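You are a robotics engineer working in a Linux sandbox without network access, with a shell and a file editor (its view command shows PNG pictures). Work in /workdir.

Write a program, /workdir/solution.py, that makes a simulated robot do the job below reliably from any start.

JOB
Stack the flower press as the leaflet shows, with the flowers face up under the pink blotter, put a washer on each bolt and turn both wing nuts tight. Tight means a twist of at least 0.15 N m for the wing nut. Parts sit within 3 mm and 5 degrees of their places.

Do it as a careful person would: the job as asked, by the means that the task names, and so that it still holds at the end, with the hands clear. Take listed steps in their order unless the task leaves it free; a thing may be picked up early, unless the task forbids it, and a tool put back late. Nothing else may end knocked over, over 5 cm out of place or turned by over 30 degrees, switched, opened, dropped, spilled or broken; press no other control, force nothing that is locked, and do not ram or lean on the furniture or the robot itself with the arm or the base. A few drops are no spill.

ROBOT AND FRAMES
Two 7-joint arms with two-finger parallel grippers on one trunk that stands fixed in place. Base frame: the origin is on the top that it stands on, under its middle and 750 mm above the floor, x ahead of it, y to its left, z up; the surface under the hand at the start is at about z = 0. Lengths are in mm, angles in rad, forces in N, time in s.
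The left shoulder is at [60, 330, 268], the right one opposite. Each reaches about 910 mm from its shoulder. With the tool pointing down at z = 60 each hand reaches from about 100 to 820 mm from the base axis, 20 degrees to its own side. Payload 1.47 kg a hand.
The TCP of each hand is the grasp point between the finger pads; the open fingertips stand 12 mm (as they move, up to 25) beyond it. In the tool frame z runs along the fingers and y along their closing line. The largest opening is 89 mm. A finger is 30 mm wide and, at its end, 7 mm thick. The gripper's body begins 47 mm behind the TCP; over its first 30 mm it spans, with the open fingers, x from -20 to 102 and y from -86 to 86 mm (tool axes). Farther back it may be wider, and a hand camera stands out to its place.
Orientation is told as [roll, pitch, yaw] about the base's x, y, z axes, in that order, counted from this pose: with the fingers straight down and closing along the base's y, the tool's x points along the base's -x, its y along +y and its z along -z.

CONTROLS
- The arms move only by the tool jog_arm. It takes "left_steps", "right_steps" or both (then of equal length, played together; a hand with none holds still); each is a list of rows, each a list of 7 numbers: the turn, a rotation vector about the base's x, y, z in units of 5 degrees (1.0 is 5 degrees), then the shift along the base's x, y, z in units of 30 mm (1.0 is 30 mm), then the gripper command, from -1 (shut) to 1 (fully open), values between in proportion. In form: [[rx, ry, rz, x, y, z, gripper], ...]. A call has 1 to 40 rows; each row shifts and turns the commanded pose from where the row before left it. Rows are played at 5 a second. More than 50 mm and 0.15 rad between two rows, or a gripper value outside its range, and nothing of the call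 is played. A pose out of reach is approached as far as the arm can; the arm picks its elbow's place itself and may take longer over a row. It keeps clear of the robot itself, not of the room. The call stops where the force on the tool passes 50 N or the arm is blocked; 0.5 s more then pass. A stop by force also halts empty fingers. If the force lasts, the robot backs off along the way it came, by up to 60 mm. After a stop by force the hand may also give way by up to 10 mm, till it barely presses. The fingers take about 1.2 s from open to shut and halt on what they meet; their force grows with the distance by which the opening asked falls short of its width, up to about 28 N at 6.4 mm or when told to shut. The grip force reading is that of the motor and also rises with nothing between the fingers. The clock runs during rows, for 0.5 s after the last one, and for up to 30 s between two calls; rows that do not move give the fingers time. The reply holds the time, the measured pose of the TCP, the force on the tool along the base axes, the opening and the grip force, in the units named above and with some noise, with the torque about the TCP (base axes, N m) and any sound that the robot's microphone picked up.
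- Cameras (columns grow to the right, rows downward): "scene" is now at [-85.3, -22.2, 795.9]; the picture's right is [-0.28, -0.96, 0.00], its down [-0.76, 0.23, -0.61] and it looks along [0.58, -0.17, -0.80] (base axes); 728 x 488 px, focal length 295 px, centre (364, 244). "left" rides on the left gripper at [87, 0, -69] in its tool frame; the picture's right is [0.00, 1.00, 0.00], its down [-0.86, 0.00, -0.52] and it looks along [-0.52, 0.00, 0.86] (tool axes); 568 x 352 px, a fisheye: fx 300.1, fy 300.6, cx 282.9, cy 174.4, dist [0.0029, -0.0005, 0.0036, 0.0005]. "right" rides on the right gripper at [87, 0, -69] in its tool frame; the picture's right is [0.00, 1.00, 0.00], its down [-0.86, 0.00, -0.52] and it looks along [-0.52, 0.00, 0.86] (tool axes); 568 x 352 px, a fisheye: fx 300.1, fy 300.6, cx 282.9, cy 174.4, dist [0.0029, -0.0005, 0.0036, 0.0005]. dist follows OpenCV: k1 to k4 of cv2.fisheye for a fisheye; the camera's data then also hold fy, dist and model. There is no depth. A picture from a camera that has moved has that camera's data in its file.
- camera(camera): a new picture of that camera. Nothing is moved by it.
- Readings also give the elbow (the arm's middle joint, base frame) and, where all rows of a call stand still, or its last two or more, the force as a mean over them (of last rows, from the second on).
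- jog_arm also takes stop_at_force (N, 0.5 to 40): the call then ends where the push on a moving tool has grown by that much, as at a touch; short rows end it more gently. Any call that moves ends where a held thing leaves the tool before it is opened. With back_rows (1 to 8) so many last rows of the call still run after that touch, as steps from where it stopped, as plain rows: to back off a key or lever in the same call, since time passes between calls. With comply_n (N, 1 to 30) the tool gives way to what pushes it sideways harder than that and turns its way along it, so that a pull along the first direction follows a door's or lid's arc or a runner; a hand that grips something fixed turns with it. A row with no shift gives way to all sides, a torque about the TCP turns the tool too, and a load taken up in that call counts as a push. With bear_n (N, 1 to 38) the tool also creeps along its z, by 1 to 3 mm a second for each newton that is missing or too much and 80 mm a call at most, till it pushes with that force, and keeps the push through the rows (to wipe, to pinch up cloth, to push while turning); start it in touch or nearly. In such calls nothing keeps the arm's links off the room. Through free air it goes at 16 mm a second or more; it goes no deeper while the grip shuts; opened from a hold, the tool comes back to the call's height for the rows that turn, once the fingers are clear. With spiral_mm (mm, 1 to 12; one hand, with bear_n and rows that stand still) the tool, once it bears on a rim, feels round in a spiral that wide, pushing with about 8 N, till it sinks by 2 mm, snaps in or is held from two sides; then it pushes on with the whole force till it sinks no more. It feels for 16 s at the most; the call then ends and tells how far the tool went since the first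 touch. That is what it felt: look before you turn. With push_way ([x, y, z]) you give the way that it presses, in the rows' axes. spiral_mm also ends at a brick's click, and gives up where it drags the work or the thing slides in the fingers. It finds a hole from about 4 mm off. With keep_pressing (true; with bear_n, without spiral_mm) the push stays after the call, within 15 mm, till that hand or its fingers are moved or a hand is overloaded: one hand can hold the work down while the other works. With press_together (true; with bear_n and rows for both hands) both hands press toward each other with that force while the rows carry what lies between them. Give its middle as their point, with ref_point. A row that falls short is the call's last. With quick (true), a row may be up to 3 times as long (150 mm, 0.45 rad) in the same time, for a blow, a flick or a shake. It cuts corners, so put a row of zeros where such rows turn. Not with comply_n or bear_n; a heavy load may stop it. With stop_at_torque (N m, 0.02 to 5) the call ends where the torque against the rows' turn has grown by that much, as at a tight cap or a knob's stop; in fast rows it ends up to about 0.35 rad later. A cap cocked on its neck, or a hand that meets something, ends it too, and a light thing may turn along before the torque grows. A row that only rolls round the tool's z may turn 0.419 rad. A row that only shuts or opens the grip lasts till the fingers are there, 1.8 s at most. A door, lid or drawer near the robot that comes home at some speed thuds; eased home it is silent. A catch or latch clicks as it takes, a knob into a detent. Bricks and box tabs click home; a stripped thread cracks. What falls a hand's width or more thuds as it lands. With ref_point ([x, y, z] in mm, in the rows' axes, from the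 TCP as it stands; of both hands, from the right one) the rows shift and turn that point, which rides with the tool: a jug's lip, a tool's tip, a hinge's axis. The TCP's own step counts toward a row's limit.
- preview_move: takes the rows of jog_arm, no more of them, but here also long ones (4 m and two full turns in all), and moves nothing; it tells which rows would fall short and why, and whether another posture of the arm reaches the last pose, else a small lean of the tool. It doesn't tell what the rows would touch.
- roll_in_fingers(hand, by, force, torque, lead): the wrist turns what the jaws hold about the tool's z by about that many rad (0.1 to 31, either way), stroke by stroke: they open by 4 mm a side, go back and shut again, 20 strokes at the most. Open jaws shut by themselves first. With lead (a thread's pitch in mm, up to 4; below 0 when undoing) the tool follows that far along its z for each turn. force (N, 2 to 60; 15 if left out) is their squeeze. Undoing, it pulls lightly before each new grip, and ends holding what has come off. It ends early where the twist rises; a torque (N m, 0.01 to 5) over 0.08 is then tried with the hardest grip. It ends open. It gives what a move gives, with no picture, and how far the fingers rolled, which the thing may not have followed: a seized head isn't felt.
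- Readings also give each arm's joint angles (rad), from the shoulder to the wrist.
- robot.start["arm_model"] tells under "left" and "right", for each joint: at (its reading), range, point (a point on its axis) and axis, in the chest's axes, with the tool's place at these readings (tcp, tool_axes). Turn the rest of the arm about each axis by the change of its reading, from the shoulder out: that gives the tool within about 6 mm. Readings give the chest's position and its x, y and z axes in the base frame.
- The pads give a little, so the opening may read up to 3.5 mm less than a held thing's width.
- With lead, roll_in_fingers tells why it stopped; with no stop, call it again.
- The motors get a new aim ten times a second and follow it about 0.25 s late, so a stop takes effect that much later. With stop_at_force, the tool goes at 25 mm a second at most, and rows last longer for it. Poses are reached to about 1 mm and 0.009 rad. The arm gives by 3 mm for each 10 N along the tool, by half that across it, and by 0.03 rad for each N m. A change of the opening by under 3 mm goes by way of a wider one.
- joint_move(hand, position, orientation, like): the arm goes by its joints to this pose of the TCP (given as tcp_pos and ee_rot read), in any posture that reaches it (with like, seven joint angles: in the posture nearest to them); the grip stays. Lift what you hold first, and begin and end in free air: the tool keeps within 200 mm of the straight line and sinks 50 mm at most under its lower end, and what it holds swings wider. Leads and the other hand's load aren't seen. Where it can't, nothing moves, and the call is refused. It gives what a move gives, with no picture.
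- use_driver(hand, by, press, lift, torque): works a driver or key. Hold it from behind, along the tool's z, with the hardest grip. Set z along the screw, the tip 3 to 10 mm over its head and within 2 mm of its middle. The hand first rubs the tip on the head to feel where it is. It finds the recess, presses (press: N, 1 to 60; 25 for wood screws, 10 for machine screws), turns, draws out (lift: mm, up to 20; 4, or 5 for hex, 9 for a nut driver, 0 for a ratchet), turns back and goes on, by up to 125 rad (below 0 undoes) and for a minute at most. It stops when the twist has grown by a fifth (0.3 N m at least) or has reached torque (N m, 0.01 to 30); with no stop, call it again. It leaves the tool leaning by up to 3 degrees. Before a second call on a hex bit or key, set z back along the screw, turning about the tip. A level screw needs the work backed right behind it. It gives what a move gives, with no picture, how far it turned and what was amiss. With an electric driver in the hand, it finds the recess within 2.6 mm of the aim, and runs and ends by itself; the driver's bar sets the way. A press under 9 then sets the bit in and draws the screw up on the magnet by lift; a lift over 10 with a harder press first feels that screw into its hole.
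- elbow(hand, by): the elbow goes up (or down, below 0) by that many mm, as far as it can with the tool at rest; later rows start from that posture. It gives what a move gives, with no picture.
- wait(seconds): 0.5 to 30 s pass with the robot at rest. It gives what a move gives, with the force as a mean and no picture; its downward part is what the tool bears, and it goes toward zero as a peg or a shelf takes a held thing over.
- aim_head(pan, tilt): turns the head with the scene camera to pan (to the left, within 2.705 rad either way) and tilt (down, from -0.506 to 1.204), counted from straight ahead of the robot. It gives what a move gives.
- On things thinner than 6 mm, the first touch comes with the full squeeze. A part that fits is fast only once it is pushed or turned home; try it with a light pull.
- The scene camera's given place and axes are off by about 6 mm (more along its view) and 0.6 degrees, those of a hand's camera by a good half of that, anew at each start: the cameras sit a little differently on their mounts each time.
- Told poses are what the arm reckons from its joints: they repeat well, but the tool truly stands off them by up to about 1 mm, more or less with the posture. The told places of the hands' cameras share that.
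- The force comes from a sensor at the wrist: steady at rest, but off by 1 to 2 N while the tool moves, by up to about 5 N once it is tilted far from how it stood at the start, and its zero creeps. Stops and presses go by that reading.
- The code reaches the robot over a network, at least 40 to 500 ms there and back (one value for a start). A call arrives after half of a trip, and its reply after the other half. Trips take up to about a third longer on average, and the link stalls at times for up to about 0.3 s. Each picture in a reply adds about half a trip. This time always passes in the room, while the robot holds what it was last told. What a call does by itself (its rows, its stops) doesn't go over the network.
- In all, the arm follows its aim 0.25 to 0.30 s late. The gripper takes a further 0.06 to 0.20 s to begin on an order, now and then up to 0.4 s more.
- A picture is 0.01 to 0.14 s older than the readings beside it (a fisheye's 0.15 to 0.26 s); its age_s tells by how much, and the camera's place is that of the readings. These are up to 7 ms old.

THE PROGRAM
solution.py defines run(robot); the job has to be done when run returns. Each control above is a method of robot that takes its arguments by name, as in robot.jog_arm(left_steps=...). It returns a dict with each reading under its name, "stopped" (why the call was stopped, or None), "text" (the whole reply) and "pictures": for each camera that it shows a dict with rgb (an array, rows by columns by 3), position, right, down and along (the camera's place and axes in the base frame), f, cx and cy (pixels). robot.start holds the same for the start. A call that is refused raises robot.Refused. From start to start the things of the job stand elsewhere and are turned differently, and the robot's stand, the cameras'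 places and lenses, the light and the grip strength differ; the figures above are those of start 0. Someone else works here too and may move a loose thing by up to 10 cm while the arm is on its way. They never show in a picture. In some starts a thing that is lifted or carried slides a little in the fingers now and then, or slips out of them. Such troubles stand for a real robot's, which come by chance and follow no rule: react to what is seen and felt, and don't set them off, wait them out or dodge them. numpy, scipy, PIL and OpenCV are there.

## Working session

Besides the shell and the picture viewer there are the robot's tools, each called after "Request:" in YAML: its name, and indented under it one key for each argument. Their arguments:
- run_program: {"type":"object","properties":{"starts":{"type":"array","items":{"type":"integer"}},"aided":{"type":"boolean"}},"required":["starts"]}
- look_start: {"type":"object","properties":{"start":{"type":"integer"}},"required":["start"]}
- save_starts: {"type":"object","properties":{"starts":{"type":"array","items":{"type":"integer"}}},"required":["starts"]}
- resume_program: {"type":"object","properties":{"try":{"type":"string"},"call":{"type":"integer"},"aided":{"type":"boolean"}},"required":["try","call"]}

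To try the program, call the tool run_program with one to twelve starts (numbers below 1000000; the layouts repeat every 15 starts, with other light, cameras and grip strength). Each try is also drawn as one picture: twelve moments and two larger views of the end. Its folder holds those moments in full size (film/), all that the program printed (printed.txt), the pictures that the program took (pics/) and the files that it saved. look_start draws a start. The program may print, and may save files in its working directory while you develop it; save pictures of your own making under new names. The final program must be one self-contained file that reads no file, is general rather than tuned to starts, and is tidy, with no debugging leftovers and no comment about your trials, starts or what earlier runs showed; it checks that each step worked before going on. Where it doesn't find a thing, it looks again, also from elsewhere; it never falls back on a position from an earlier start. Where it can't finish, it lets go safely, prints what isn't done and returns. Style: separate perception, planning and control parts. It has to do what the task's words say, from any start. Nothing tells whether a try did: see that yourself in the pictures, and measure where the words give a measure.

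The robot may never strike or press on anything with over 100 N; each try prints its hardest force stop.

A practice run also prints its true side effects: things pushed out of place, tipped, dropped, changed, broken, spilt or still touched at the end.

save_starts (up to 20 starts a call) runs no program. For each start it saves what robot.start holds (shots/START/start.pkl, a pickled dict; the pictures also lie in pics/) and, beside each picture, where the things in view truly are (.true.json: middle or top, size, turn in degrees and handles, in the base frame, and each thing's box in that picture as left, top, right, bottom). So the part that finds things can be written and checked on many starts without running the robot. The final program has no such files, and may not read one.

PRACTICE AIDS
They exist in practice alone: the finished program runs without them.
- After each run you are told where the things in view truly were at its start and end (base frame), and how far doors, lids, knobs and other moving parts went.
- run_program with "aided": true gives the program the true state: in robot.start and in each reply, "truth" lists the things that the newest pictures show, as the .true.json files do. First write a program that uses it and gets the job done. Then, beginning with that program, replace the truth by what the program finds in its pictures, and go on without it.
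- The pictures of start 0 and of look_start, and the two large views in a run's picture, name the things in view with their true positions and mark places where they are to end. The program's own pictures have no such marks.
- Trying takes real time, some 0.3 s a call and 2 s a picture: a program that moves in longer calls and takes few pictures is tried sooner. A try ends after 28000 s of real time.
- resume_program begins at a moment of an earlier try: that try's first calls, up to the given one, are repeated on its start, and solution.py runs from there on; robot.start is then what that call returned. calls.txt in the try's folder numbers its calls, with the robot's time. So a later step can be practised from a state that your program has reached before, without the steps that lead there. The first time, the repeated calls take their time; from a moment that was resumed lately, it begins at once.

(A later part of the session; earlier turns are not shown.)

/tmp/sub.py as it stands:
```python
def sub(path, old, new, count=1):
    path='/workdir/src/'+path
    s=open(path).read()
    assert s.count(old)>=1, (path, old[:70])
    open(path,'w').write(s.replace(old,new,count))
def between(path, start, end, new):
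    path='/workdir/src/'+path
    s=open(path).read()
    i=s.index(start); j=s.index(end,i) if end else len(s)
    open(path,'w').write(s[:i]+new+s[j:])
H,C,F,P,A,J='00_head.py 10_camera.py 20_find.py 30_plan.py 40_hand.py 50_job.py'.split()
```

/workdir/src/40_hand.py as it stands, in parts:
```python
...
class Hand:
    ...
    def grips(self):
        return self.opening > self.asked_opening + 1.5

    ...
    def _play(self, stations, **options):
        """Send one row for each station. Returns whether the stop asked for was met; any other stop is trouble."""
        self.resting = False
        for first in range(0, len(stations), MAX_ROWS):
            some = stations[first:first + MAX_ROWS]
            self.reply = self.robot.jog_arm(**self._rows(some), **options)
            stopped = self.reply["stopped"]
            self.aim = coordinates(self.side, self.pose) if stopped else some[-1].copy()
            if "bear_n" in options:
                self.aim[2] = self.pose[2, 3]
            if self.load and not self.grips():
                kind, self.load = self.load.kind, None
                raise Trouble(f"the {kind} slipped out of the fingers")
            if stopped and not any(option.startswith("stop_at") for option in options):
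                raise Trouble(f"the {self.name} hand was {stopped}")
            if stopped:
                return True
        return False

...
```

```bash
cd /workdir && cat src/50_job.py | head -420
```

```text
# ======================================================================================================================
# Control: the job
# ======================================================================================================================

ATTEMPTS = 16
SURVEY_SHIFTS = (0, 0, -35, 25)
SQUEEZE = {"base": 7.0, "top": 7.0, "nut": 6.0}
LIGHT_SQUEEZE = 4.5
THREADING_SEARCH = ((0, 0), (-0.8, 0), (0.8, 0), (0, 0), (0, 0.9), (0, -0.9), (-1.6, 0), (1.6, 0))
FORK_OPENING, CLEAR_OF_WINGS = 13.5, 42.0
TIGHT, MAX_STROKES = 0.33, 26
SIDE_NAMES = {1: "left", -1: "right"}


class Job:
    def __init__(self, robot):
        self.robot = robot
        self.hands = {side: Hand(robot, name) for side, name in SIDE_NAMES.items()}
        self.scene = None
        self.doubts, self.misses = [], []
        self.viewpoints = cycle(SURVEY_SHIFTS)

    # ---- Getting about ----

    def obstacles(self, hand):
        carries_press = hand.load is not None and hand.load.kind == "base"
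        return Obstacles(self.scene, self.scene.press if carries_press else None)

    def way_to(self, hand, goal):
        boxes = gripper_boxes(hand.asked_opening)
        if hand.load:
            points = hand.load.points()
            boxes.append((points.min(0), points.max(0)))
        return plan_way(self.obstacles(hand), hand.side, frame(*hand.aim), goal, boxes)

    def travel(self, hand, goal):
        hand.move(*self.way_to(hand, goal))

    def take(self, side):
        """The hand of this side in its rest posture, with the other one out of its way."""
        for hand in (self.hands[-side], self.hands[side]):
            hand.park()
        return self.hands[side]

    def take_nearer(self, part, bound_for=None):
        """The hand that has less far to reach across, to a part and to the point that it is bound for."""
        y = part.pose[1, 3] if bound_for is None else 0.6 * part.pose[1, 3] + 0.4 * bound_for[1]
        return self.take(1 if y > 0 else -1)

    # ---- Looking ----

    def views_from_above(self, side, second_round=False, aside=0):
        hand = self.take(side)
        hand.asked_opening = 0.0
        views = []
        for pose in survey_poses(side, second_round, aside):
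            hand.move(pose)
            views.append(hand.look())
        return views

    def survey(self, whole_kit=True):
        """Look over the table, and once more from other places if something is missing."""
        views, before, aside = [], self.scene, next(self.viewpoints)
        for thorough in (False, True):
            views += [view for side in (-1, 1) for view in self.views_from_above(side, thorough, aside)]
            self.scene = read_scene(views, before, thorough)
            if self.scene and (self.scene.holds_whole_kit() or not whole_kit):
                return
        if self.scene is None:
            raise Trouble("the mat is not in view")

    def screen_for(self, part):
        """The press, if it may hide a part."""
        return None if self.scene.press.is_under(part.points().mean(0)) else self.scene.press

    def close_views(self, hand, part):
        hand.asked_opening = 0.0
        views, screen = [], self.screen_for(part)
        for pose in sorted(close_poses(hand.side, part, screen), key=lambda pose: apart(pose, hand.pose)):
            self.travel(hand, pose)
            views.append(hand.look(screen))
        return views

    def see_press(self, hand):
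        """Bring the press's pose and state up to date. Returns whether it was seen."""
        press = replace(self.scene.press, pose=facing_as(self.scene.press.pose, LEFTWARD), sure=False)
        found = read_press(self.close_views(hand, press), press)
        self.scene.press = found or press
        return found is not None

    def calibrate(self, side):
        """Find out how this hand's camera sits, from several views of a plate on its rails."""
        if self.scene is None:
            self.survey(whole_kit=False)
        plates = [part for part in find_boards(self.views_from_above(side), [PLATE_REST + 4])
                  if lies_on_rails(part, self.scene.mat)]
        if not plates:
            raise Trouble("no plate is seen on its rails")
        hand = self.hands[side]
        plate = min(plates, key=lambda part: apart(part.pose, frame(520, side * 250)) + self.doubt(part))
        fits = []
        for pose in calibration_poses(side, plate.pose):
            self.travel(hand, pose)
            fits.append(fit_level_plate(hand.look(), replace(plate, pose=fits[0].pose) if fits else plate))
        mount, pose, miss = calibrate_mount(fits, PLATE_REST)
        if min(fit.support for fit in fits) < 0.55 or miss > 0.45 or not lies_on_rails(replace(plate, pose=pose), self.scene.mat):
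            self.doubts.append(plate.pose)
            raise Trouble("the views of the plate do not agree")
        hand.mount = mount

    def doubt(self, part):
        """A cost for a part at a place where a closer look has failed before."""
        return 1000 * sum(apart(part.pose, pose) < 15 for pose in self.doubts)

    def choose(self, kind, point):
        """The loose part of this kind that lies nearest to a point; a plate that is off its rails comes first."""
        parts = [part for part in self.scene.parts if part.kind == kind]
        if not parts:
            raise Trouble(f"no {kind} is to be seen")
        return min(parts, key=lambda part: apart(part.pose, frame(*point)) + self.doubt(part)
                   + 300 * lies_on_rails(part, self.scene.mat))

    def follow_load(self, hand, view):
        """Bring the load's pose in the fingers up to date. Returns how far it has moved there, or None."""
        found = fit_held(view, replace(hand.load, pose=hand.load_pose), hand.pose)
        if found is None:
            return None
        ends = np.array([(-1, 0, 0), (1, 0, 0)]) * SIZES[found.kind][0] / 2
        moved = np.linalg.norm(carry(found.pose, ends) - carry(hand.load_pose, ends), axis=1).max()
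        hand.load.pose = inverse(hand.pose) @ found.pose
        return moved

    # ---- Picking up and putting down ----

    def pick_up(self, part, bound_for):
        """Returns the hand that holds the part and whether the part sits square in it."""
        hand = self.take_nearer(part, bound_for)
        found = fit_part(self.close_views(hand, part), part)
        if found is None:
            self.doubts.append(part.pose)
            raise Trouble(f"the {part.kind} is not where it was seen")
        part.pose = found.pose
        obstacles = Obstacles(self.scene, part)
        plans = [(cost + (0 if side == hand.side else 5), side, grasp)
                 for side in SIDE_NAMES for cost, grasp in plan_grasps(obstacles, side, part, self.misses)]
        for _, side, grasp in sorted(plans, key=lambda plan: plan[0]):
            hand, goal = hand if side == hand.side else self.take(side), part.pose @ grasp.pose
            hand.asked_opening = grasp.opening
            way = self.way_to(hand, goal @ frame(z=APPROACH))
            if hand.can_reach(*way, goal):
                hand.move(*way)
                self.close_on(hand, part, grasp)
                return hand, grasp.square
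        if is_wedged_by_press(self.scene, part, self.misses):
            self.move_press()
        else:
            self.push(hand, part)
        raise Trouble(f"the fingers had no room at the {part.kind}")

    def push(self, hand, part):
        """Push a part with the shut fingers to where it can be grasped."""
        plans = [(cost + (0 if side == hand.side else 5), side, track)
                 for side in SIDE_NAMES for cost, track in plan_pushes(self.scene, side, part, self.misses)]
        for _, side, (first, last) in sorted(plans, key=lambda plan: plan[0]):
            hand = hand if side == hand.side else self.take(side)
            hand.asked_opening = 0.0
            way = self.way_to(hand, shifted(first, dz=APPROACH))
            if not hand.can_reach(*way, first, last):
                continue
            self.misses.append(first)
            hand.move(*way)
            hand.settle(way[-1])
            touched = hand.advance(APPROACH - 3, 3.0, 3.0) or hand.advance(5, 2.0, 0.8)
            if hand.pose[2, 3] < first[2, 3] + 2.5:
                hand.lift(1.0 if touched else 2.0)
                shift = last[:3, 3] - first[:3, 3]
                hand.advance(np.linalg.norm(shift), 6.0, 3.0, unit(shift))
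                hand.advance(2, 6.0, 2.0, -unit(shift))
            return

    def last_look(self, hand, part):
        """The pose of a part as seen from just above it, unless it is hidden from there."""
        view, turn = hand.look(self.screen_for(part)), 1e-5 if part.kind == "washer" else 0.03
        if not part.is_board and view.sees(part.points()).mean() < 0.4:
            return part.pose
        fit = fit_outline([view], part.outline, part.pose, level_slack(1.5, turn), (6, 3, 2.5, 2))
        if fit.support < 0.45:
            raise Trouble(f"the {part.kind} has moved")
        return fit.pose

    def close_on(self, hand, part, grasp):
        """From just above a part: go down, grip and lift."""
        pose = self.last_look(hand, part)
        goal = pose @ grasp.pose
        down = -goal[:3, 2]
        hand.settle(goal @ frame(z=APPROACH))
        self.misses.append(goal)
        if not hand.advance(APPROACH - (4 if grasp.on_ground else 0), 4.0, 3.0, down) and grasp.on_ground:
            hand.advance(9, 2.5, 0.8, down)
        if grasp.on_ground and abs(goal[2, 1]) > 0.15:
            hand.lift(1.5)
            hand.set_opening(grasp.width + 3.5)
            hand.advance(9, 2.5, 0.8, down)
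        if (goal[:3, 3] - hand.pose[:3, 3]) @ down > 2.5:
            raise Trouble(f"a finger met something on its way to the {part.kind}")
        if grasp.on_ground:
            hand.lift(max(finger_length(grasp.width) - finger_length(hand.opening), 0) + 0.2)
        hand.set_opening(max(grasp.width - SQUEEZE.get(part.kind, LIGHT_SQUEEZE), 0))
        if not hand.grips():
            raise Trouble(f"the fingers missed the {part.kind}")
        self.misses.pop()
        held = inverse(hand.pose) @ pose
        hand.load = replace(part, pose=shifted(held, dy=-carry(held, (0, 0, SIZES[part.kind][2] / 2))[1] * grasp.square))
        self.scene.parts = [other for other in self.scene.parts if other is not part]
        hand.lift(10, step=3.0)

    def put_down(self, hand):
        """Lay the load on a free place."""
        load = hand.load
        for _, goal in plan_put_downs(self.scene, hand.side, load, hand.opening, hand.load_pose):
            way = self.way_to(hand, shifted(goal, dz=10))
            if hand.can_reach(*way, goal):
                break
        else:
            raise Trouble(f"there is no place to put the {load.kind}")
        hand.move(*way, step=25.0)
        hand.advance(12, 3.0, 1.2)
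        laid = replace(load, pose=levelled(hand.load_pose, PLATE_REST if load.kind in PLATES else MAT_TOP))
        hand.release(10)
        if load.kind == "base":
            self.scene.press = laid
        else:
            self.scene.parts.append(laid)
        hand.move(frame(*hand.aim) @ frame(z=APPROACH), step=8.0, rest=0)

    def fetch(self, kind, point):
        """Pick up a part so that it sits square in the fingers, if need be by laying it straight first."""
        for _ in range(4):
            hand, square = self.pick_up(self.choose(kind, point), point)
            hand.lift(25)
            seen = self.follow_load(hand, hand.look()) is not None
            if square and seen and tilt_of(hand.load.pose) < 0.2:
                return hand
            self.put_down(hand)
        raise Trouble(f"the {kind} does not sit square in the fingers")

    # ---- Building the press ----

    def place_base(self):
        self.survey()
        if self.scene.press is None:
            raise Trouble("the base is not to be seen")
        if not lies_fit_for_work(self.scene) or work_room(Obstacles(self.scene, self.scene.press), self.scene.press.pose) > 5:
            self.move_press()
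        elif not self.see_press(self.take_nearer(self.scene.press)):
            raise Trouble("the base is not where it was seen")

    def move_press(self):
        hand, _ = self.pick_up(self.scene.press, self.scene.mat[:3, 3])
        self.put_down(hand)
        if not (self.see_press(hand) and lies_fit_for_work(self.scene)):
            raise Trouble("the base does not lie where it was put")

    def ready_press(self):
        """The press, set anew if it does not lie fit for the work."""
        if not (lies_fit_for_work(self.scene) and (self.scene.press.sure or self.scene.press_is_covered())):
            self.move_press()
        return self.scene.press

    def sight_bolts(self, hand, end):
        """Measure the bolts and the load with the same camera. Returns the load's pose just above the tips."""
        press, views = self.scene.press, []
        for pose in sighting_poses(press, threading_pose(hand.side, press, hand.load, end), hand.load, end):
            self.travel(hand, pose)
            views.append(hand.look())
            if self.follow_load(hand, views[-1]) is None or tilt_of(hand.load.pose) > 0.35:
                raise Trouble(f"the {hand.load.kind} has shifted in the fingers")
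            views[-1].hide(hand.load_pose, [box_of(hand.load.kind)])
        pose = fit_bolts(views, press, (end,) if end else ENDS)
        if pose is None:
            raise Trouble("the bolts are not where they were")
        press.pose = pose
        return threading_pose(hand.side, press, hand.load, end)

    def thread(self, hand, end):
        """Lower the load onto one bolt, or onto both (`end` 0), till the tips are in its holes."""
        for offset in THREADING_SEARCH:
            target = shifted(self.sight_bolts(hand, end), *(hand.pose[:2, :2] @ offset))
            for _ in range(3):
                goal = target @ inverse(hand.load.pose)
                hand.move(shifted(goal, dz=8), goal, step=20.0)
                hand.settle(goal)
                moved = self.follow_load(hand, hand.look())
                if moved is None or moved < 0.9:
                    break
            hand.advance(10, 2.0 if hand.load.kind == "nut" else 2.5, 0.8)
            if hand.load_pose[2, 3] < self.scene.press.bolt(end)[2] - 2.7:
                return
            hand.lift(14, step=5.0)
        raise Trouble(f"the {hand.load.kind} does not go onto the bolts")

    def lay_on_stack(self, hand, end):
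        """Thread the load, take it down as far as the fingertips allow, let go and look at the press."""
        self.thread(hand, end)
        lowest = min(hand.load_pose[2, 3], hand.pose[2, 3] - finger_length(hand.opening))
        room = lowest - self.scene.press.bolt(0, self.scene.press.height)[2] - 1.5
        if room > 0:
            hand.advance(room, 4.0, 2.5)
        hand.release()
        hand.lift(40)
        self.see_press(hand)

    def stack(self, count):
        """Bring the press to this many layers."""
        press = self.ready_press()
        if press.layers < count:
            self.lay_on_stack(self.fetch(LEAFLET_ORDER[count - 1], press.bolt(0)), 0)
        if self.scene.press.layers < count:
            raise Trouble("it does not lie flat on the stack")

    def put_washer(self, end):
        press = self.ready_press()
        if end not in press.washers:
            self.lay_on_stack(self.fetch("washer", press.bolt(end)), end)
        if end not in self.scene.press.washers:
            raise Trouble("it is not on the bolt")

    def start_nut(self, end):
        """Set a nut on the bolt and turn it, bearing lightly, till its thread has taken."""
        press = self.ready_press()
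        if end not in press.nuts:
            hand = self.fetch("nut", press.bolt(end))
            self.thread(hand, end)
            axis, hand.load = hand.load_pose[:3, 3], None
            hand.turn_about(axis, -THREADING_TURN, 0.12, bear_n=3)
            hand.release()
            hand.lift(30)
            self.see_press(hand)
        if end not in self.scene.press.nuts:
            raise Trouble("it is not on the bolt")

    # ---- Tightening ----

    def hold_press(self, side):
        """Grip the press at the end on this side. Returns the hand that holds it; the other one is at rest."""
        if not self.see_press(self.take(side)):
            raise Trouble("the press is not where it was")
        if not (lies_fit_for_work(self.scene) and is_easy_to_hold(self.scene.press)):
            self.move_press()
        hand, goal = self.take(side), holding_pose(self.scene.press, side)
        hand.asked_opening = 70.0
        self.travel(hand, levelled(goal, 160))
        hand.move(at_height(goal, 160), shifted(goal, dz=30))
        if hand.advance(30, 6.0, 4.0):
            raise Trouble("a finger met something beside the press")
        hand.settle(goal, 0.6, 2)
        hand.set_opening(SIZES["base"][1] - 3)
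        if not hand.grips():
            raise Trouble("the fingers missed the press")
        return hand

    def see_nut(self, hand, end):
        press = self.scene.press
        nut = fit_seated_nut(self.close_views(hand, Part("nut", frame(*press.bolt(end)))), press, end)
        if nut is None:
            raise Trouble("the nut is not seen on its bolt")
        return nut

    def wind_up(self, hand, axis, zero):
        """Turn on in small steps for as long as the nut resists. Returns the twist that it bears at rest."""
        for _ in range(16):
            hand.pause()
            twist = hand.twist - zero
            if not 0.05 < twist < TIGHT:
                break
            hand.turn_about(axis, -0.04, 0.04)
        return twist

    def turn_tight(self, hand, nut):
        """Turn a nut stroke by stroke with the fingers as a fork about its wings. Returns the twist reached."""
        axis, middle = nut[:3, 3], middle_yaw(hand.side, nut)
        height = self.scene.press.bolt(0, self.scene.press.height + 7)[2] + finger_length(FORK_OPENING)
        fork = frame(*axis[:2], height, yaw=middle + np.radians(30) + wrap(yaw_of(nut) - middle - np.radians(30), np.pi))
        hand.asked_opening = CLEAR_OF_WINGS
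        self.travel(hand, shifted(fork, dz=28))
        if hand.advance(28, 5.0, 4.0):
            raise Trouble("a finger met something beside the nut")
        hand.settle(fork)
        for _ in range(MAX_STROKES):
            hand.pause()
            zero = hand.twist
            hand.set_opening(FORK_OPENING)
            if hand.opening > FORK_OPENING + 8:
                raise Trouble("the wings stand across the fingers")
            for _ in range(4):
                hand.turn_about(axis, middle - np.pi / 2 - hand.aim[5], 0.1, stop_at_torque=0.12)
                twist = self.wind_up(hand, axis, zero)
                if twist >= TIGHT:
                    return twist
                if hand.aim[5] < middle - np.radians(75):
                    break
            hand.set_opening(CLEAR_OF_WINGS)
            hand.move(frame(*fork[:3, 3], yaw=hand.aim[5] + np.radians(190)), rest=0)
        raise Trouble("the nut keeps turning freely")

    def tighten(self, end):
        """One hand holds the far end of the press while the other turns this end's nut."""
        holder, turner = self.hold_press(-end), self.hands[end]
        twist = self.turn_tight(turner, self.see_nut(turner, end))
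        turner.set_opening(CLEAR_OF_WINGS)
        turner.lift(30)
        press = self.scene.press
        gap = self.see_nut(turner, end)[2, 3] - press.bolt(end, press.foot(end))[2]
        turner.park()
        holder.release(18)
        holder.park()
        if gap > 2.2:
            raise Trouble(f"the nut binds {gap:.1f} mm above its washer")
```

```bash
cd /workdir && cat src/50_job.py | sed -n 420,500p; cat src/00_head.py; cat dev/devlib.py; cat dev/mk.sh; grep -rh "left the tool" runs/021_*/out.txt runs/021_*/printed.txt | head -12
```

```text
            raise Trouble(f"the nut binds {gap:.1f} mm above its washer")
        print(f"The {SIDE_NAMES[end]} nut sits on its washer and bears {twist:.2f} N m.")

    def check(self):
        press_seen = self.see_press(self.take_nearer(self.scene.press))
        press = self.scene.press
        if not (press_seen and press.layers == len(LEAFLET_ORDER) and len(press.washers) == len(press.nuts) == len(ENDS)):
            raise Trouble("the press does not look complete")

    # ---- The whole ----

    def let_go(self):
        """Take both hands off the work, lay down what they hold and bring them to the side."""
        for hand in sorted(self.hands.values(), key=lambda hand: tilt_of(hand.pose)):
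            try:
                if hand.load is None and hand.grips() and not hand.resting:
                    hand.release()
                if hand.aim[2] < 130:
                    hand.lift(130 - hand.aim[2])
                if hand.load:
                    self.put_down(hand)
            except Trouble as trouble:
                print(f"Letting go: {trouble}.")
                self.let_go_in_place(hand)
            hand.park()

    @staticmethod
    def let_go_in_place(hand):
        if hand.load:
            hand.advance(hand.aim[2], 3.0, 3.0)
            hand.release()
        hand.lift(max(130 - hand.aim[2], 1))

    def recover(self):
        """Start afresh from what is on the table now."""
        self.let_go()
        press = self.scene and self.scene.press
        in_place = press and self.see_press(self.take_nearer(press))
        self.survey()
        if press and not in_place:
            self.see_press(self.take_nearer(self.scene.press))

    def steps(self):
        steps = [(f"calibrating the {name} camera", partial(self.calibrate, side)) for side, name in SIDE_NAMES.items()]
        steps.append(("placing the base", self.place_base))
        steps += [(f"layer {count}, the {kind}", partial(self.stack, count)) for count, kind in enumerate(LEAFLET_ORDER, 1)]
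        for what, action in (("the {} washer", self.put_washer), ("starting the {} nut", self.start_nut),
                             ("tightening the {} nut", self.tighten)):
            steps += [(what.format(name), partial(action, end)) for end, name in SIDE_NAMES.items()]
        return steps + [("trying the left nut again", partial(self.tighten, 1)), ("the last look", self.check)]

    def attempt(self, name, action):
        for attempt in range(ATTEMPTS):
            try:
                if attempt:
                    self.recover()
                action()
                return True
            except (Trouble, self.robot.Refused) as trouble:
                print(f"Trouble with {name}: {trouble}.")
        return False

    def run(self):
        steps = self.steps()
        while steps and self.attempt(*steps[0]):
            steps.pop(0)
        try:
            self.let_go()
        except (Trouble, self.robot.Refused) as trouble:
            print(f"The hands are not at rest: {trouble}.")
        print("Not done: " + "; ".join(name for name, _ in steps) + "." if steps else "The press is stacked and tight.")


def run(robot):
    Job(robot).run()
"""Assemble the flower press and tighten its wing nuts.

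Lengths are in mm and angles in rad. The world frame is the robot's base frame with the table at z = 0.
A part's frame has its origin in the middle of its underside, x along its length and z up.
The hand frame has its origin in the TCP, x away from the camera, y along the closing line and z up the fingers.
"""
from copy import copy
from dataclasses import dataclass, replace
from functools import partial
from itertools import cycle, product

import cv2
import numpy as np
from scipy.optimize import least_squares
from scipy.spatial.transform import Rotation

# ======================================================================================================================
# The kit
# ======================================================================================================================

SIZES = {
    "base": (150.0, 52.0, 14.0),
    "spacer": (148.0, 50.0, 4.0),
    "flower blotter": (148.0, 50.0, 4.0),
    "pink blotter": (148.0, 50.0, 4.0),
    "top": (150.0, 52.0, 9.0),
    "washer": (18.0, 18.0, 4.0),
    "nut": (32.0, 12.4, 17.0),
}
LEAFLET_ORDER = ("spacer", "flower blotter", "pink blotter", "spacer", "top")
PLATES = frozenset(LEAFLET_ORDER)
KIT = LEAFLET_ORDER + ("washer", "washer", "nut", "nut")
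ENDS = (1, -1)

BOLT_X, BOLT_RADIUS, BOLT_TIP_RADIUS, BOLT_TOP = 62.0, 3.0, 2.1, 54.0
PLATE_HOLE, WASHER_HOLE, NUT_HOLE = 3.5, 3.3, 3.2
HUB_RADIUS, HUB_HEIGHT, WING_THICKNESS = 6.1, 8.0, 3.1
WING_OUTLINE = ((5.3, 2.0), (9.0, 3.0), (13.0, 6.5), (15.7, 10.5), (16.0, 13.5), (15.0, 16.0), (13.0, 17.0),
                (11.0, 16.8), (9.5, 15.0), (5.3, 8.0))

BASE_FACE = 13.2
LEAFLET_WIDTH, LEAFLET_LENGTH, LEAFLET_LEAN = 420.0, 297.0, np.radians(27)

TABLE_EDGE = 640.0
MAT_SIZE = (250.0, 570.0, 8.0)
MAT_TOP = MAT_SIZE[2]
PLATE_REST = 16.0
PLATE_SEATS = ((-86.0, -195.0), (0.0, -195.0), (86.0, -195.0), (-86.0, 195.0), (0.0, 195.0))
MAT_FIXTURES = (
    [((x - 20, y + dy - 4, MAT_TOP), (x + 20, y + dy + 4, PLATE_REST)) for x, y in PLATE_SEATS for dy in (-40, 40)]
    + [((82, y - 3, MAT_TOP), (88, y + 3, 16)) for y in (160, 230)]
    + [((64.5, y - 5.5, MAT_TOP), (75.5, y + 5.5, 15)) for y in (-50, 50)]
    + [((68, y - 2, 15), (72, y + 2, 21)) for y in (-50, 50)]
)

UP = np.array([0.0, 0.0, 1.0])


class Trouble(Exception):
    """A step did not work; the caller may try it again."""


# ======================================================================================================================
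# Geometry
# ======================================================================================================================

def frame(x=0.0, y=0.0, z=0.0, roll=0.0, pitch=0.0, yaw=0.0):
    pose = np.eye(4)
    pose[:3, :3] = Rotation.from_euler("xyz", [roll, pitch, yaw]).as_matrix()
    pose[:3, 3] = x, y, z
    return pose


LEFTWARD = frame(yaw=np.pi / 2)


def nudge(six):
    """The pose that a shift and a rotation vector give."""
    pose = np.eye(4)
    pose[:3, :3] = cv2.Rodrigues(np.asarray(six[3:6], float))[0]
    pose[:3, 3] = six[:3]
    return pose


def shifted(pose, dx=0.0, dy=0.0, dz=0.0):
    """The pose moved along the world's axes."""
    return frame(dx, dy, dz) @ pose


def turned(pose, pivot, rotation_vector):
    """The pose turned about a point, with the rotation given along the world's axes."""
    return frame(*pivot) @ nudge(np.concatenate([np.zeros(3), rotation_vector])) @ frame(*-np.asarray(pivot)) @ pose


def inverse(pose):
    return np.linalg.inv(pose)


def carry(pose, points):
    return np.asarray(points, float) @ pose[:3, :3].T + pose[:3, 3]


def unit(vectors):
    return vectors / (np.linalg.norm(vectors, axis=-1, keepdims=True) + 1e-12)


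def angle_between(a, b):
    return float(np.arccos(np.clip(a @ b, -1, 1)))


def yaw_of(pose):
    return float(np.arctan2(pose[1, 0], pose[0, 0]))


def tilt_of(pose):
    return angle_between(pose[:3, 2], UP)


def levelled(pose, z=None):
    return frame(pose[0, 3], pose[1, 3], pose[2, 3] if z is None else z, yaw=yaw_of(pose))


def at_height(pose, z):
    return shifted(pose, dz=z - pose[2, 3])


def facing_as(pose, other):
    """Of the two equal poses of a part that looks the same after half a turn, the one nearer to `other`."""
    return pose if pose[:3, 0] @ other[:3, 0] >= 0 else pose @ frame(yaw=np.pi)


def apart(a, b):
    """The horizontal distance between two poses."""
    return float(np.hypot(*(a[:2, 3] - b[:2, 3])))


def wrap(angle, period=2 * np.pi):
    return (angle + period / 2) % period - period / 2


def ring(count, start=0.0, end=2 * np.pi):
    """Level unit vectors spread evenly over an arc."""
    angles = start + (np.arange(count) + 0.5) * (end - start) / count
    return np.stack([np.cos(angles), np.sin(angles), np.zeros(count)], 1)


def box_corners(low, high):
    return np.array([[x, y, z] for x in (low[0], high[0]) for y in (low[1], high[1]) for z in (low[2], high[2])], float)


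def box_points(low, high, spacing=3.5):
    """Points spread over the surface of a box."""
    ticks = [np.linspace(a, b, int((b - a) / spacing) + 2) for a, b in zip(low, high)]
    points = np.stack(np.meshgrid(*ticks), -1).reshape(-1, 3)
    return points[np.any((points == low) | (points == high), 1)]


def is_behind(pose, box, eye, points):
    """Whether a box at this pose stands between the eye and each point."""
    eye, points = carry(inverse(pose), eye), carry(inverse(pose), points)
    cuts = [(np.array(corner) - eye) / (points - eye + 1e-9) for corner in box]
    return np.minimum(*cuts).max(-1) < np.minimum(np.maximum(*cuts).min(-1), 1)


def box_of(kind):
    length, width, height = SIZES[kind]
    return (-length / 2, -width / 2, 0.0), (length / 2, width / 2, height)


def finger_length(opening):
    """How far the fingertips stand beyond the TCP."""
    return float(np.interp(opening, [0, 18, 30, 40, 50, 60, 75, 89], [24.7, 25.1, 24.9, 24.1, 22.9, 21.1, 17.3, 12.2]))


def finger_boxes(opening):
    """Boxes (low, high) in the hand frame that enclose the fingers and their linkages."""
    half, tip = opening / 2, -finger_length(opening)
    sections = ((15, half, half + 7, tip, tip + 18), (15, half, half + 15, tip + 18, tip + 42),
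                (21, half + 3, half + 24, tip + 36, tip + 52), (24, half + 3, max(half + 42, 60), tip + 48, 77))
    boxes = []
    for depth, inner, outer, bottom, top in sections:
        boxes.append(((-depth, inner, bottom), (depth, outer, top)))
        boxes.append(((-depth, -outer, bottom), (depth, -inner, top)))
    return boxes


def gripper_boxes(opening):
    """The fingers, the camera with its bracket, the gripper's body and the wrist."""
    return finger_boxes(opening) + [((-104, -25, 47), (0, 25, 110)), ((-40, -55, 47), (40, 55, 160)),
                                    ((-60, -60, 160), (60, 60, 300))]



# ---------------- development only ----------------
import pickle, time, sys, traceback, builtins
LOG=[]; OUT=open('out.txt','w'); T0=time.time()
def dprint(*a): builtins.print(*a,file=OUT,flush=True)
def print(*a): dprint('##',*a); builtins.print(*a)
def P(T):
    if T is None: return 'None'
    e=np.degrees(Rotation.from_matrix(T[:3,:3]).as_euler('xyz'))
    return '(%.1f %.1f %.1f | %.1f %.1f %.1f)'%(*T[:3,3],*e)
def callers(n=4):
    f=sys._getframe(2); names=[]
    while f and len(names)<n:
        if not f.f_code.co_name.startswith(('_d','<','move')): names.append(f.f_code.co_name)
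        f=f.f_back
    return names
_look=Hand.look
def _dlook(self,*a):
    v=_look(self,*a); v.index=len(LOG)
    LOG.append(dict(pic=self.reply['pictures'][self.name],hand=self.name,mount=self.mount.copy(),pose=self.pose,opening=self.opening,truth=self.reply.get('truth'),who=callers(),t=self.reply['time_s'],load=self.load and (self.load.kind,self.load.pose.copy())))
    dprint(f'   pic {v.index} {self.name} {LOG[-1]["who"][:2]}')
    return v
Hand.look=_dlook
_play=Hand._play
NCALL=[0]
def _dplay(self,stations,**o):
    try: return _play(self,stations,**o)
    finally:
        r=self.reply
        extra=[l[:120] for l in r['text'].split('\n') if 'joints allow' not in l and not l.startswith(('left_','right_','time_s','chest','head','stopped'))]
        dprint('   . %.0f %s n%d %s w%.1f/%.1f F%s Tz%.2f J1 %.0f ey %.0f %s %s %s %s'%(r['time_s'],self.name[0],len(stations),P(self.pose),self.opening,self.asked_opening,np.round(r[self.name+'_ft_force'],1).tolist(),self.twist,np.degrees(r[self.name+'_joint angles'][0]),r[self.name+'_elbow'][1],callers(2),o or '',(r['stopped'] or '')[:90],extra or ''))
Hand._play=_dplay
def show(x):
    if isinstance(x,Press): return 'PRESS %s L%d w%s n%s s%.2f'%(P(x.pose),x.layers,sorted(x.washers),sorted(x.nuts),x.score)
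    if isinstance(x,Part): return '%s %s s%.2f'%(x.kind,P(x.pose),x.score)
    if isinstance(x,Scene): return 'mat %s leaf %s\n      '%(P(x.mat),P(x.leaflet))+'\n      '.join(show(p) for p in [x.press]+x.parts)
    if isinstance(x,Grasp): return 'grasp %s w%.0f o%.0f g%d sq%d'%(P(x.pose),x.width,x.opening,x.on_ground,x.square)
    if isinstance(x,np.ndarray) and x.shape==(4,4): return P(x)
    if isinstance(x,(list,tuple)): return '['+', '.join(show(y) for y in x[:3])+']'
    if isinstance(x,float): return '%.2f'%x
    return str(x)
CALLS=[]
def trace(name):
    f=globals()[name]
    def _dg(*a,**k):
        t=time.process_time()
        import copy
        CALLS.append((name,[[v.index for v in x] if isinstance(x,list) and x and isinstance(x[0],View) else x.index if isinstance(x,View) else dump(x) for x in a]))
        r=f(*a,**k); dprint(' >',name,'#%d'%(len(CALLS)-1),show(r),'cpu %.1f'%(time.process_time()-t)); return r
    globals()[name]=_dg
def dump(x):
    if isinstance(x,Part): return ('Part',type(x).__name__,{k:(v.copy() if isinstance(v,np.ndarray) else v) for k,v in vars(x).items()})
    if isinstance(x,Scene): return ('Scene',x.mat,x.leaflet,dump(x.press),[dump(p) for p in x.parts])
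    if isinstance(x,(np.ndarray,int,float,str,tuple)) or x is None: return x
    return None
for _n in 'read_scene fit_part fit_held fit_bolts read_press fit_seated_nut calibrate_mount plan_grasps plan_pushes plan_put_downs'.split(): trace(_n)
_attempt=Job.attempt
def _dattempt(self,name,action):
    dprint('=====',name,'t',max(h.reply['time_s'] for h in self.hands.values()),'real %.0f'%(time.time()-T0))
    return _attempt(self,name,action)
Job.attempt=_dattempt
def save_log():
    for l in LOG:
        if not isinstance(l['pic']['rgb'],bytes): l['pic']={**l['pic'],'rgb':cv2.imencode('.png',np.asarray(l['pic']['rgb']))[1].tobytes()}
    pickle.dump(LOG,open('log.pkl','wb')); pickle.dump(CALLS,open('calls.pkl','wb'))
_run=run
def run(robot):
    try: _run(robot)
    except Exception: dprint(traceback.format_exc()); raise
    finally: save_log(); dprint('real %.0f'%(time.time()-T0))
#!/bin/sh
cd /workdir && cat src/*.py dev/devlib.py $1 > solution.py && python -m py_compile solution.py && python -m pyflakes solution.py 2>/dev/null | head
   . 128 r n14 (438.5 -44.7 45.4 | 0.0 -0.6 -86.0) w45.3/45.0 F[0.0, -0.8, 1.0] Tz0.03 J1 25 ey -260 ['put_down', 'place_base']  stopped in row 14 (right hand): the held thing left the tool; the commanded pose is now th 
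   . 575 l n14 (462.6 -3.4 100.8 | 0.3 -0.3 -130.6) w29.1/26.0 F[-0.4, -0.5, 0.1] Tz0.00 J1 50 ey 226 ['travel', 'sight_bolts']  stopped in row 8 (left hand): the held thing left the tool; the commanded pose is now the  
## Trouble with starting the left nut: the left hand was stopped in row 8 (left hand): the held thing left the tool; the commanded pose is now the measured one.
   . 125 l n17 (435.8 62.5 59.6 | -0.1 0.3 153.8) w44.9/45.0 F[0.4, 0.2, 0.1] Tz0.00 J1 34 ey 260 ['put_down', 'place_base']  stopped in row 8 (left hand): the held thing left the tool; the commanded pose is now the  
   . 127 r n7 (439.7 -63.7 45.2 | 0.9 -0.3 -85.4) w44.5/45.0 F[-0.6, -0.3, 1.3] Tz-0.01 J1 31 ey -258 ['put_down', 'place_base']  stopped in row 7 (right hand): the held thing left the tool; the commanded pose is now the 
   . 227 r n11 (466.9 -98.0 93.9 | 0.1 -0.1 -84.6) w45.5/45.5 F[-1.2, 2.1, 0.4] Tz-0.01 J1 54 ey -256 ['travel', 'sight_bolts']  stopped in row 8 (right hand): the held thing left the tool; the commanded pose is now the 
   . 340 r n17 (460.5 -183.0 131.7 | -30.8 -10.6 -80.4) w42.0/42.8 F[0.0, -1.0, 0.5] Tz-0.07 J1 23 ey -266 ['put_down', 'fetch']  stopped in row 6 (right hand): the held thing left the tool; the commanded pose is now the 
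   . 478 l n9 (450.7 3.1 92.5 | -0.3 0.1 95.6) w45.2/45.5 F[1.4, 2.0, 0.1] Tz-0.01 J1 43 ey 237 ['travel', 'sight_bolts']  stopped in row 6 (left hand): the held thing left the tool; the commanded pose is now the  
   . 541 r n4 (394.6 -21.0 78.2 | 12.9 7.8 -114.9) w44.8/45.5 F[-0.1, -0.2, 0.0] Tz0.00 J1 41 ey -272 ['lift', 'let_go']  stopped in row 1 (right hand): the held thing left the tool; the commanded pose is now the 
## Letting go: the right hand was stopped in row 1 (right hand): the held thing left the tool; the commanded pose is now the measured one.
Trouble with starting the left nut: the left hand was stopped in row 8 (left hand): the held thing left the tool; the commanded pose is now the measured one.
Letting go: the right hand was stopped in row 1 (right hand): the held thing left the tool; the commanded pose is now the measured one.
```

```bash
cd /workdir && cat > /tmp/e1.py <<'EOF'
exec(open('/tmp/sub.py').read())
sub(A,'''            if self.load and not self.grips():
''','''            if self.load and (not self.grips() or "left the tool" in (stopped or "")):
''')
EOF
python /tmp/e1.py; awk 'length>120 {print FILENAME":"FNR": "length}' src/*.py; cat src/10_camera.py
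```

```text
src/20_find.py:84: 121
src/20_find.py:97: 122
src/20_find.py:178: 127
src/20_find.py:217: 122
src/20_find.py:225: 121
src/20_find.py:238: 122
src/20_find.py:285: 122
src/20_find.py:367: 124
src/20_find.py:473: 121
src/30_plan.py:87: 126
src/30_plan.py:257: 127
src/30_plan.py:291: 123
src/30_plan.py:356: 122
src/30_plan.py:358: 122
src/30_plan.py:371: 131
src/30_plan.py:373: 122
src/50_job.py:108: 130
src/50_job.py:215: 121
src/50_job.py:255: 126
src/50_job.py:385: 121
src/50_job.py:426: 122
src/50_job.py:465: 124

# ======================================================================================================================
# Perception: cameras and edge fitting
# ======================================================================================================================

USUAL_MAT_TONE = np.array([-0.28, 0.14], np.float32)


def tones_of(colours):
    """Colours as the logarithms of red over green and of green over blue, which do not change with the light."""
    return -np.diff(np.log(np.maximum(colours, 0) + 4), axis=-1)


class View:
    """A picture with its camera model. `mount` corrects the told pose of the camera.

    `tones` are counted from the tone of the green mat, which takes out the camera's colour cast.
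    `screen` is a thing that may stand in the way of what is looked for.
    """

    def __init__(self, picture, mount):
        self.image = cv2.GaussianBlur(np.asarray(picture["rgb"], np.float32), (0, 0), 0.7)
        self.image *= 150 / max(np.percentile(self.image[::4, ::4], 80), 20)
        self.tones = tones_of(self.image)
        green = (self.tones[..., 0] < -0.15) & (self.tones[..., 1] > 0) & (self.image[..., 1] > 40)
        self.tones -= np.median(self.tones[green], 0) if green.mean() > 0.02 else USUAL_MAT_TONE
        self.focal = np.array([picture["f"], picture.get("fy", picture["f"])], float)
        self.centre = np.array([picture["cx"], picture["cy"]], float)
        self.fisheye = np.asarray(picture["dist"], float)
        u, _, vt = np.linalg.svd(np.stack([picture["right"], picture["down"], picture["along"]], 1))
        self.told = np.eye(4)
        self.told[:3, :3], self.told[:3, 3] = u @ vt, picture["position"]
        self.pose = self.told @ mount
        self.clear = np.zeros(self.image.shape[:2], np.uint8)
        self.clear[3:-3, 3:-3] = 1
        self.screen = None

    def copy(self):
        view = copy(self)
        view.clear = self.clear.copy()
        return view

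    @property
    def eye(self):
        return self.pose[:3, 3]

    def _stretch(self, angle):
        return 1 + np.polyval(np.append(self.fisheye[::-1], 0), angle ** 2)

    def project(self, points, pose=None):
        pose = self.pose if pose is None else pose
        local = (points - pose[:3, 3]) @ pose[:3, :3]
        radius = np.hypot(local[..., 0], local[..., 1]) + 1e-9
        angle = np.arctan2(radius, local[..., 2])
        return local[..., :2] * (angle * self._stretch(angle) / radius)[..., None] * self.focal + self.centre

    def rays(self, pixels):
        flat = (np.asarray(pixels, float) - self.centre) / self.focal
        radius = np.linalg.norm(flat, axis=-1, keepdims=True) + 1e-12
        angle = radius
        for _ in range(6):
            angle = radius / self._stretch(angle)
        return np.concatenate([flat * np.sin(angle) / radius, np.cos(angle)], -1) @ self.pose[:3, :3].T

    def on_level(self, pixels, z):
        """Where the pixels' rays meet the level z."""
        rays = self.rays(pixels)
        return self.eye + rays * (z - self.eye[2]) / np.minimum(rays[..., 2:], -1e-3)

    def sample(self, pixels, image=None, how=cv2.INTER_LINEAR):
        image = self.image if image is None else image
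        grid = np.asarray(pixels, np.float32)
        flat = grid if grid.ndim == 3 else grid.reshape(1, -1, 2)
        values = cv2.remap(image, flat, None, how, borderMode=cv2.BORDER_REPLICATE)
        return values.reshape(grid.shape[:-1] + image.shape[2:])

    def shows(self, pixels):
        return self.sample(pixels, self.clear, cv2.INTER_NEAREST) > 0

    def sees(self, points):
        shown = self.shows(self.project(points))
        return shown if self.screen is None else shown & ~self.screen.hides(self.eye, points)

    def hide(self, pose, boxes, margin=2):
        """Mark the pixels that these boxes cover."""
        share = np.linspace(0, 1, 5)[:, None, None, None]
        for low, high in boxes:
            corners = carry(pose, box_corners(low, high))
            points = (corners[:, None] * share + corners[None] * (1 - share)).reshape(-1, 3)
            hull = cv2.convexHull(np.round(self.project(points)).astype(np.int32))
            cv2.fillConvexPoly(self.clear, hull, 0)
            cv2.polylines(self.clear, [hull], True, 0, 2 * margin + 1)

    def hide_fingers(self, hand, opening):
        """Mark the fingers; of their linkages only a strip along the picture's lower edge shows."""
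        self.hide(hand, finger_boxes(opening)[:6], margin=4)
        self.clear[-30:] = 0


@dataclass
class Outline:
    """Sample points on a part's edges, in the part's frame.

    `plain` points to the side on which the picture is of one colour; the edge is the first step met from there.
    """
    points: np.ndarray
    tangents: np.ndarray
    plain: np.ndarray
    weights: np.ndarray

    @staticmethod
    def of(points, tangents, plain, weights=1.0):
        points = np.asarray(points, float)
        return Outline(points, np.broadcast_to(tangents, points.shape), np.broadcast_to(plain, points.shape),
                       np.broadcast_to(weights, len(points)))

    def __add__(self, other):
        return Outline(*(np.concatenate([a, b]) for a, b in zip(vars(self).values(), vars(other).values())))

    def only(self, chosen):
        return Outline(*(values[chosen] for values in vars(self).values()))


NO_OUTLINE = Outline.of(np.zeros((0, 3)), UP, UP)


def face_edges(points, outward, eye):
    """Edges of a level top face. Those above a wall that the camera sees are less sharp and count less."""
    wall_seen = np.sum(unit(eye - points) * outward, 1) > 0.03
    return Outline.of(points, np.cross(UP, outward), -outward, np.where(wall_seen, 0.4, 1.0))


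def rectangle_outline(size, eye, up=UP):
    """The edges of a board's face. A wall that a tilt turns `up` is lit like the face and shows only its lower edge."""
    length, width, height = size
    along, across = np.linspace(-0.47, 0.47, 22) * length, np.linspace(-0.42, 0.42, 10) * width
    points = [(x, side * width / 2, height) for side in (-1, 1) for x in along]
    points += [(side * length / 2, y, height) for side in (-1, 1) for y in across]
    outward = [(0, side, 0) for side in (-1, 1) for _ in along] + [(side, 0, 0) for side in (-1, 1) for _ in across]
    edges = face_edges(np.array(points), np.array(outward, float), eye)
    lit = (edges.weights < 1) & (edges.plain @ up < -0.4)
    return replace(edges, points=edges.points - np.outer(lit, height * UP), weights=np.where(lit, 1, edges.weights))


def hole_outline(centre, radius, eye):
    return face_edges(centre + ring(16) * radius, -ring(16), eye)


def plate_outline(kind, eye, up):
    size = SIZES[kind]
    outline = rectangle_outline(size, eye, up)
    for side in (-1, 1):
        outline += hole_outline(np.array([side * BOLT_X, 0, size[2]]), PLATE_HOLE, eye)
    return outline


def washer_outline(eye):
    top = SIZES["washer"][2] * UP
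    return face_edges(top + ring(36) * SIZES["washer"][0] / 2, ring(36), eye) + hole_outline(top, WASHER_HOLE, eye)


def standing_washer_outline(eye):
    """The edges of a washer's rim. Those that do not border on the part of the rim that is seen count less."""
    diameter, _, height = SIZES["washer"]
    outline, outward = NO_OUTLINE, ring(36)
    for z, way in ((0, -1), (height, 1)):
        points = outward * diameter / 2 + z * UP
        sight = unit(eye - points)
        rim_seen, face_seen = np.sum(sight * outward, 1) > 0.15, way * sight[:, 2] > 0.2
        edges = Outline.of(points, np.cross(UP, outward), way * UP, np.where(rim_seen, 1.0, 0.3))
        outline += edges.only(rim_seen | face_seen)
    return outline


def bolt_outline(x, foot, eye):
    """The silhouette of a bolt that stands free from the height `foot` up."""
    axis = np.array([x, 0.0, 0.0])
    away = (axis - eye) * [1, 1, 0]
    distance = np.linalg.norm(away)
    heading = np.arctan2(away[1], away[0])
    arc = ring(9, heading - np.pi / 2, heading + np.pi / 2)
    shoulder, tip = (axis + arc * radius + z * UP for radius, z in
                     ((BOLT_RADIUS, BOLT_TOP - BOLT_RADIUS + BOLT_TIP_RADIUS), (BOLT_TIP_RADIUS, BOLT_TOP)))
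    sight = unit(tip - eye)
    tip_stands_out = np.sum(sight * arc, 1) > -sight[:, 2]
    outline = Outline.of(np.where(tip_stands_out[:, None], tip, shoulder), np.cross(UP, arc), arc + UP)
    if distance > 4 * BOLT_RADIUS:
        heights = np.arange(BOLT_TOP - 2, foot + 1, -2.0)[:, None] * UP
        for side in (-1, 1):
            angle = heading + side * (np.pi / 2 + np.arcsin(BOLT_RADIUS / distance))
            outward = np.array([np.cos(angle), np.sin(angle), 0])
            outline += Outline.of(axis + outward * BOLT_RADIUS + heights, UP, outward)
    return outline


def nut_pieces():
    """The corners of the three convex pieces of a wing nut: its hub and its wings."""
    hub = np.concatenate([ring(24) * HUB_RADIUS + z * UP for z in (0, HUB_HEIGHT)])
    wing = np.array([(x, y, z) for x, z in WING_OUTLINE for y in (-WING_THICKNESS / 2, WING_THICKNESS / 2)])
    return hub, wing, wing * [-1, 1, 1]


NUT_PIECES = nut_pieces()


def nut_outline(eye):
    """The silhouette of a wing nut and the rim of its hole."""
    sight = unit(HUB_HEIGHT * UP - eye)
    right = unit(np.cross(sight, np.eye(3)[np.argmin(np.abs(sight))]))
    axes = np.stack([right, np.cross(sight, right)], 1)

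    def flat(points):
        return ((points - eye) @ axes * np.linalg.norm(eye) / ((points - eye) @ sight)[:, None]).astype(np.float32)

    loops = [piece[cv2.convexHull(flat(piece), returnPoints=False)[:, 0]] for piece in NUT_PIECES]

    def uncovered(outline, covers):
        depths = [[cv2.pointPolygonTest(flat(loop), point.tolist(), True) for point in flat(outline.points)]
                  for loop in covers]
        return outline.only(np.max(depths, 0) < -0.5)

    pieces = []
    for index, loop in enumerate(loops):
        closed = np.concatenate([loop, loop[:1]])
        marks = np.concatenate([[0], np.cumsum(np.linalg.norm(np.diff(flat(closed), axis=0), axis=1))])
        stops = np.arange(0.5, marks[-1], 1.0)
        points = np.stack([np.interp(stops, marks, closed[:, axis]) for axis in range(3)], 1)
        tangents = unit(np.diff(closed, axis=0))[np.searchsorted(marks, stops) - 1]
        outward = unit(np.cross(tangents, sight))
        outward *= np.sign(np.sum(outward * (points - loop.mean(0)), 1, keepdims=True))
        pieces.append(uncovered(Outline.of(points, tangents, outward), loops[:index] + loops[index + 1:]))
    outline = pieces[0] + pieces[1] + pieces[2]
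    if abs(sight[2]) > 0.35:
        rim = ring(20) * NUT_HOLE + (HUB_HEIGHT if sight[2] < 0 else 0) * UP
        hole = Outline.of(rim, np.cross(UP, ring(20)), ring(20), 1.5)
        outline += uncovered(hole, loops[1:]) if sight[2] < 0 else hole
    return outline


EDGE_CHANNELS = np.array([[0.2, 0.2, 0.2], [0.9, -0.9, 0.0], [0.5, 0.5, -1.0]], np.float32)


@dataclass
class Matches:
    """Model points with the places in one view where their edges were found."""
    view: View
    points: np.ndarray
    pixels: np.ndarray
    normals: np.ndarray
    weights: np.ndarray
    visible: float

    def errors(self, pose, camera=None):
        return np.sum((self.view.project(carry(pose, self.points), camera) - self.pixels) * self.normals, 1)


def match_edges(view, outline, pose, reach):
    """Search for each edge across its predicted place, up to `reach` pixels to either side."""
    pixels = view.project(carry(pose, outline.points))
    along = unit(view.project(carry(pose, outline.points + 0.1 * outline.tangents)) - pixels)
    normals = along[:, ::-1] * [-1, 1]
    plain = view.project(carry(pose, outline.points + 0.1 * outline.plain)) - pixels
    normals *= -np.sign(np.sum(normals * plain, 1, keepdims=True))
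    steps = np.arange(-reach - 1, reach + 1.01, 0.25)
    lines = pixels[:, None] + normals[:, None] * steps[None, :, None]
    profile = sum(view.sample(lines + along[:, None] * side, how=cv2.INTER_CUBIC) for side in (-0.8, 0, 0.8)) / 3
    slope = np.linalg.norm((profile[:, 4:] - profile[:, :-4]) @ EDGE_CHANNELS.T, axis=2)
    before, here, after = slope[:, :-4], slope[:, 2:-2], slope[:, 4:]
    peaks = (here >= slope[:, 1:-3]) & (here > slope[:, 3:-1]) & (here > 3.5) & view.shows(lines[:, 4:-4])
    strength = np.where(peaks, here, 0)
    if reach > 3:
        best = np.argmax(strength * np.exp(-0.5 * (steps[4:-4] / reach) ** 2), 1)
    else:
        best = np.argmax(strength >= 0.45 * strength.max(1, keepdims=True), 1)
    at = np.arange(len(best)), best
    bend = np.minimum(before[at] - 2 * here[at] + after[at], -1e-6)
    offsets = steps[4:-4][best] + np.clip(0.25 * (before[at] - after[at]) / bend, -0.25, 0.25)
    visible = view.sees(carry(pose, outline.points))
    found = visible & peaks[at]
    return Matches(view, outline.points[found], (pixels + normals * offsets[:, None])[found], normals[found],
                   outline.weights[found], float(outline.weights[visible].sum()))


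@dataclass
class Fit:
    """A fitted pose; `support` is the share of the visible outline that was found, `seen` how much was visible."""
    pose: np.ndarray
    support: float
    seen: float
    matches: list


def softened(errors, scale):
    """Residuals whose squares give the Cauchy loss."""
    return np.sign(errors) * np.sqrt(np.log1p((errors / scale) ** 2))


def level_slack(shift, turn):
    """The slack of a pose that is known to be level and whose height is known."""
    return shift, shift, 1e-3, 1e-5, 1e-5, turn


def fit_outline(views, outline_of, guess, slack, reaches=(10, 6, 3, 2.5, 2)):
    """Fit a pose to the edges in the views. `slack` holds the expected errors of the guess along and about its axes."""
    slack = np.asarray(slack, float)
    pose, change, matches = guess, np.zeros(6), []
    for reach in reaches:
        matches = [match_edges(view, outline_of(carry(inverse(pose), view.eye)), pose, reach) for view in views]
        scale = max(0.4, reach / 5)

        def residuals(trial):
            moved = guess @ nudge(trial * slack)
            return np.concatenate([softened(m.errors(moved), scale) * np.sqrt(m.weights) for m in matches] + [trial])

        change = least_squares(residuals, change, method="lm", max_nfev=200).x
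        pose = guess @ nudge(change * slack)
    seen = sum(m.visible for m in matches)
    found = sum(m.weights[np.abs(m.errors(pose)) < 0.9].sum() for m in matches)
    return Fit(pose, found / max(seen, 1.0), seen, matches)


def calibrate_mount(fits, rest):
    """The correction of a hand camera's told pose that makes several views of one level part agree.

    The part's underside lies at the height `rest`, which fixes the camera's height on the hand.
    """
    middle = np.mean([fit.pose[:2, 3] for fit in fits], 0)
    scale = np.array([10, 10, 10, 0.02, 0.02, 0.02])

    def residuals(trial, softness):
        mount, pose = nudge(trial[:6] * scale), frame(trial[6], trial[7], rest, yaw=trial[8])
        rows = [softened(m.errors(pose, m.view.told @ mount), softness) * np.sqrt(m.weights)
                for fit in fits for m in fit.matches]
        return np.concatenate(rows + [trial[:6]])

    solution = np.concatenate([np.zeros(6), middle, [yaw_of(fits[0].pose)]])
    for softness in (20.0, 3.0, 0.8):
        solution = least_squares(residuals, solution, args=(softness,), method="lm").x
    miss = np.median(np.abs(residuals(solution, 100.0)[:-6])) * 100.0
    return nudge(solution[:6] * scale), frame(solution[6], solution[7], rest, yaw=solution[8]), miss
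```

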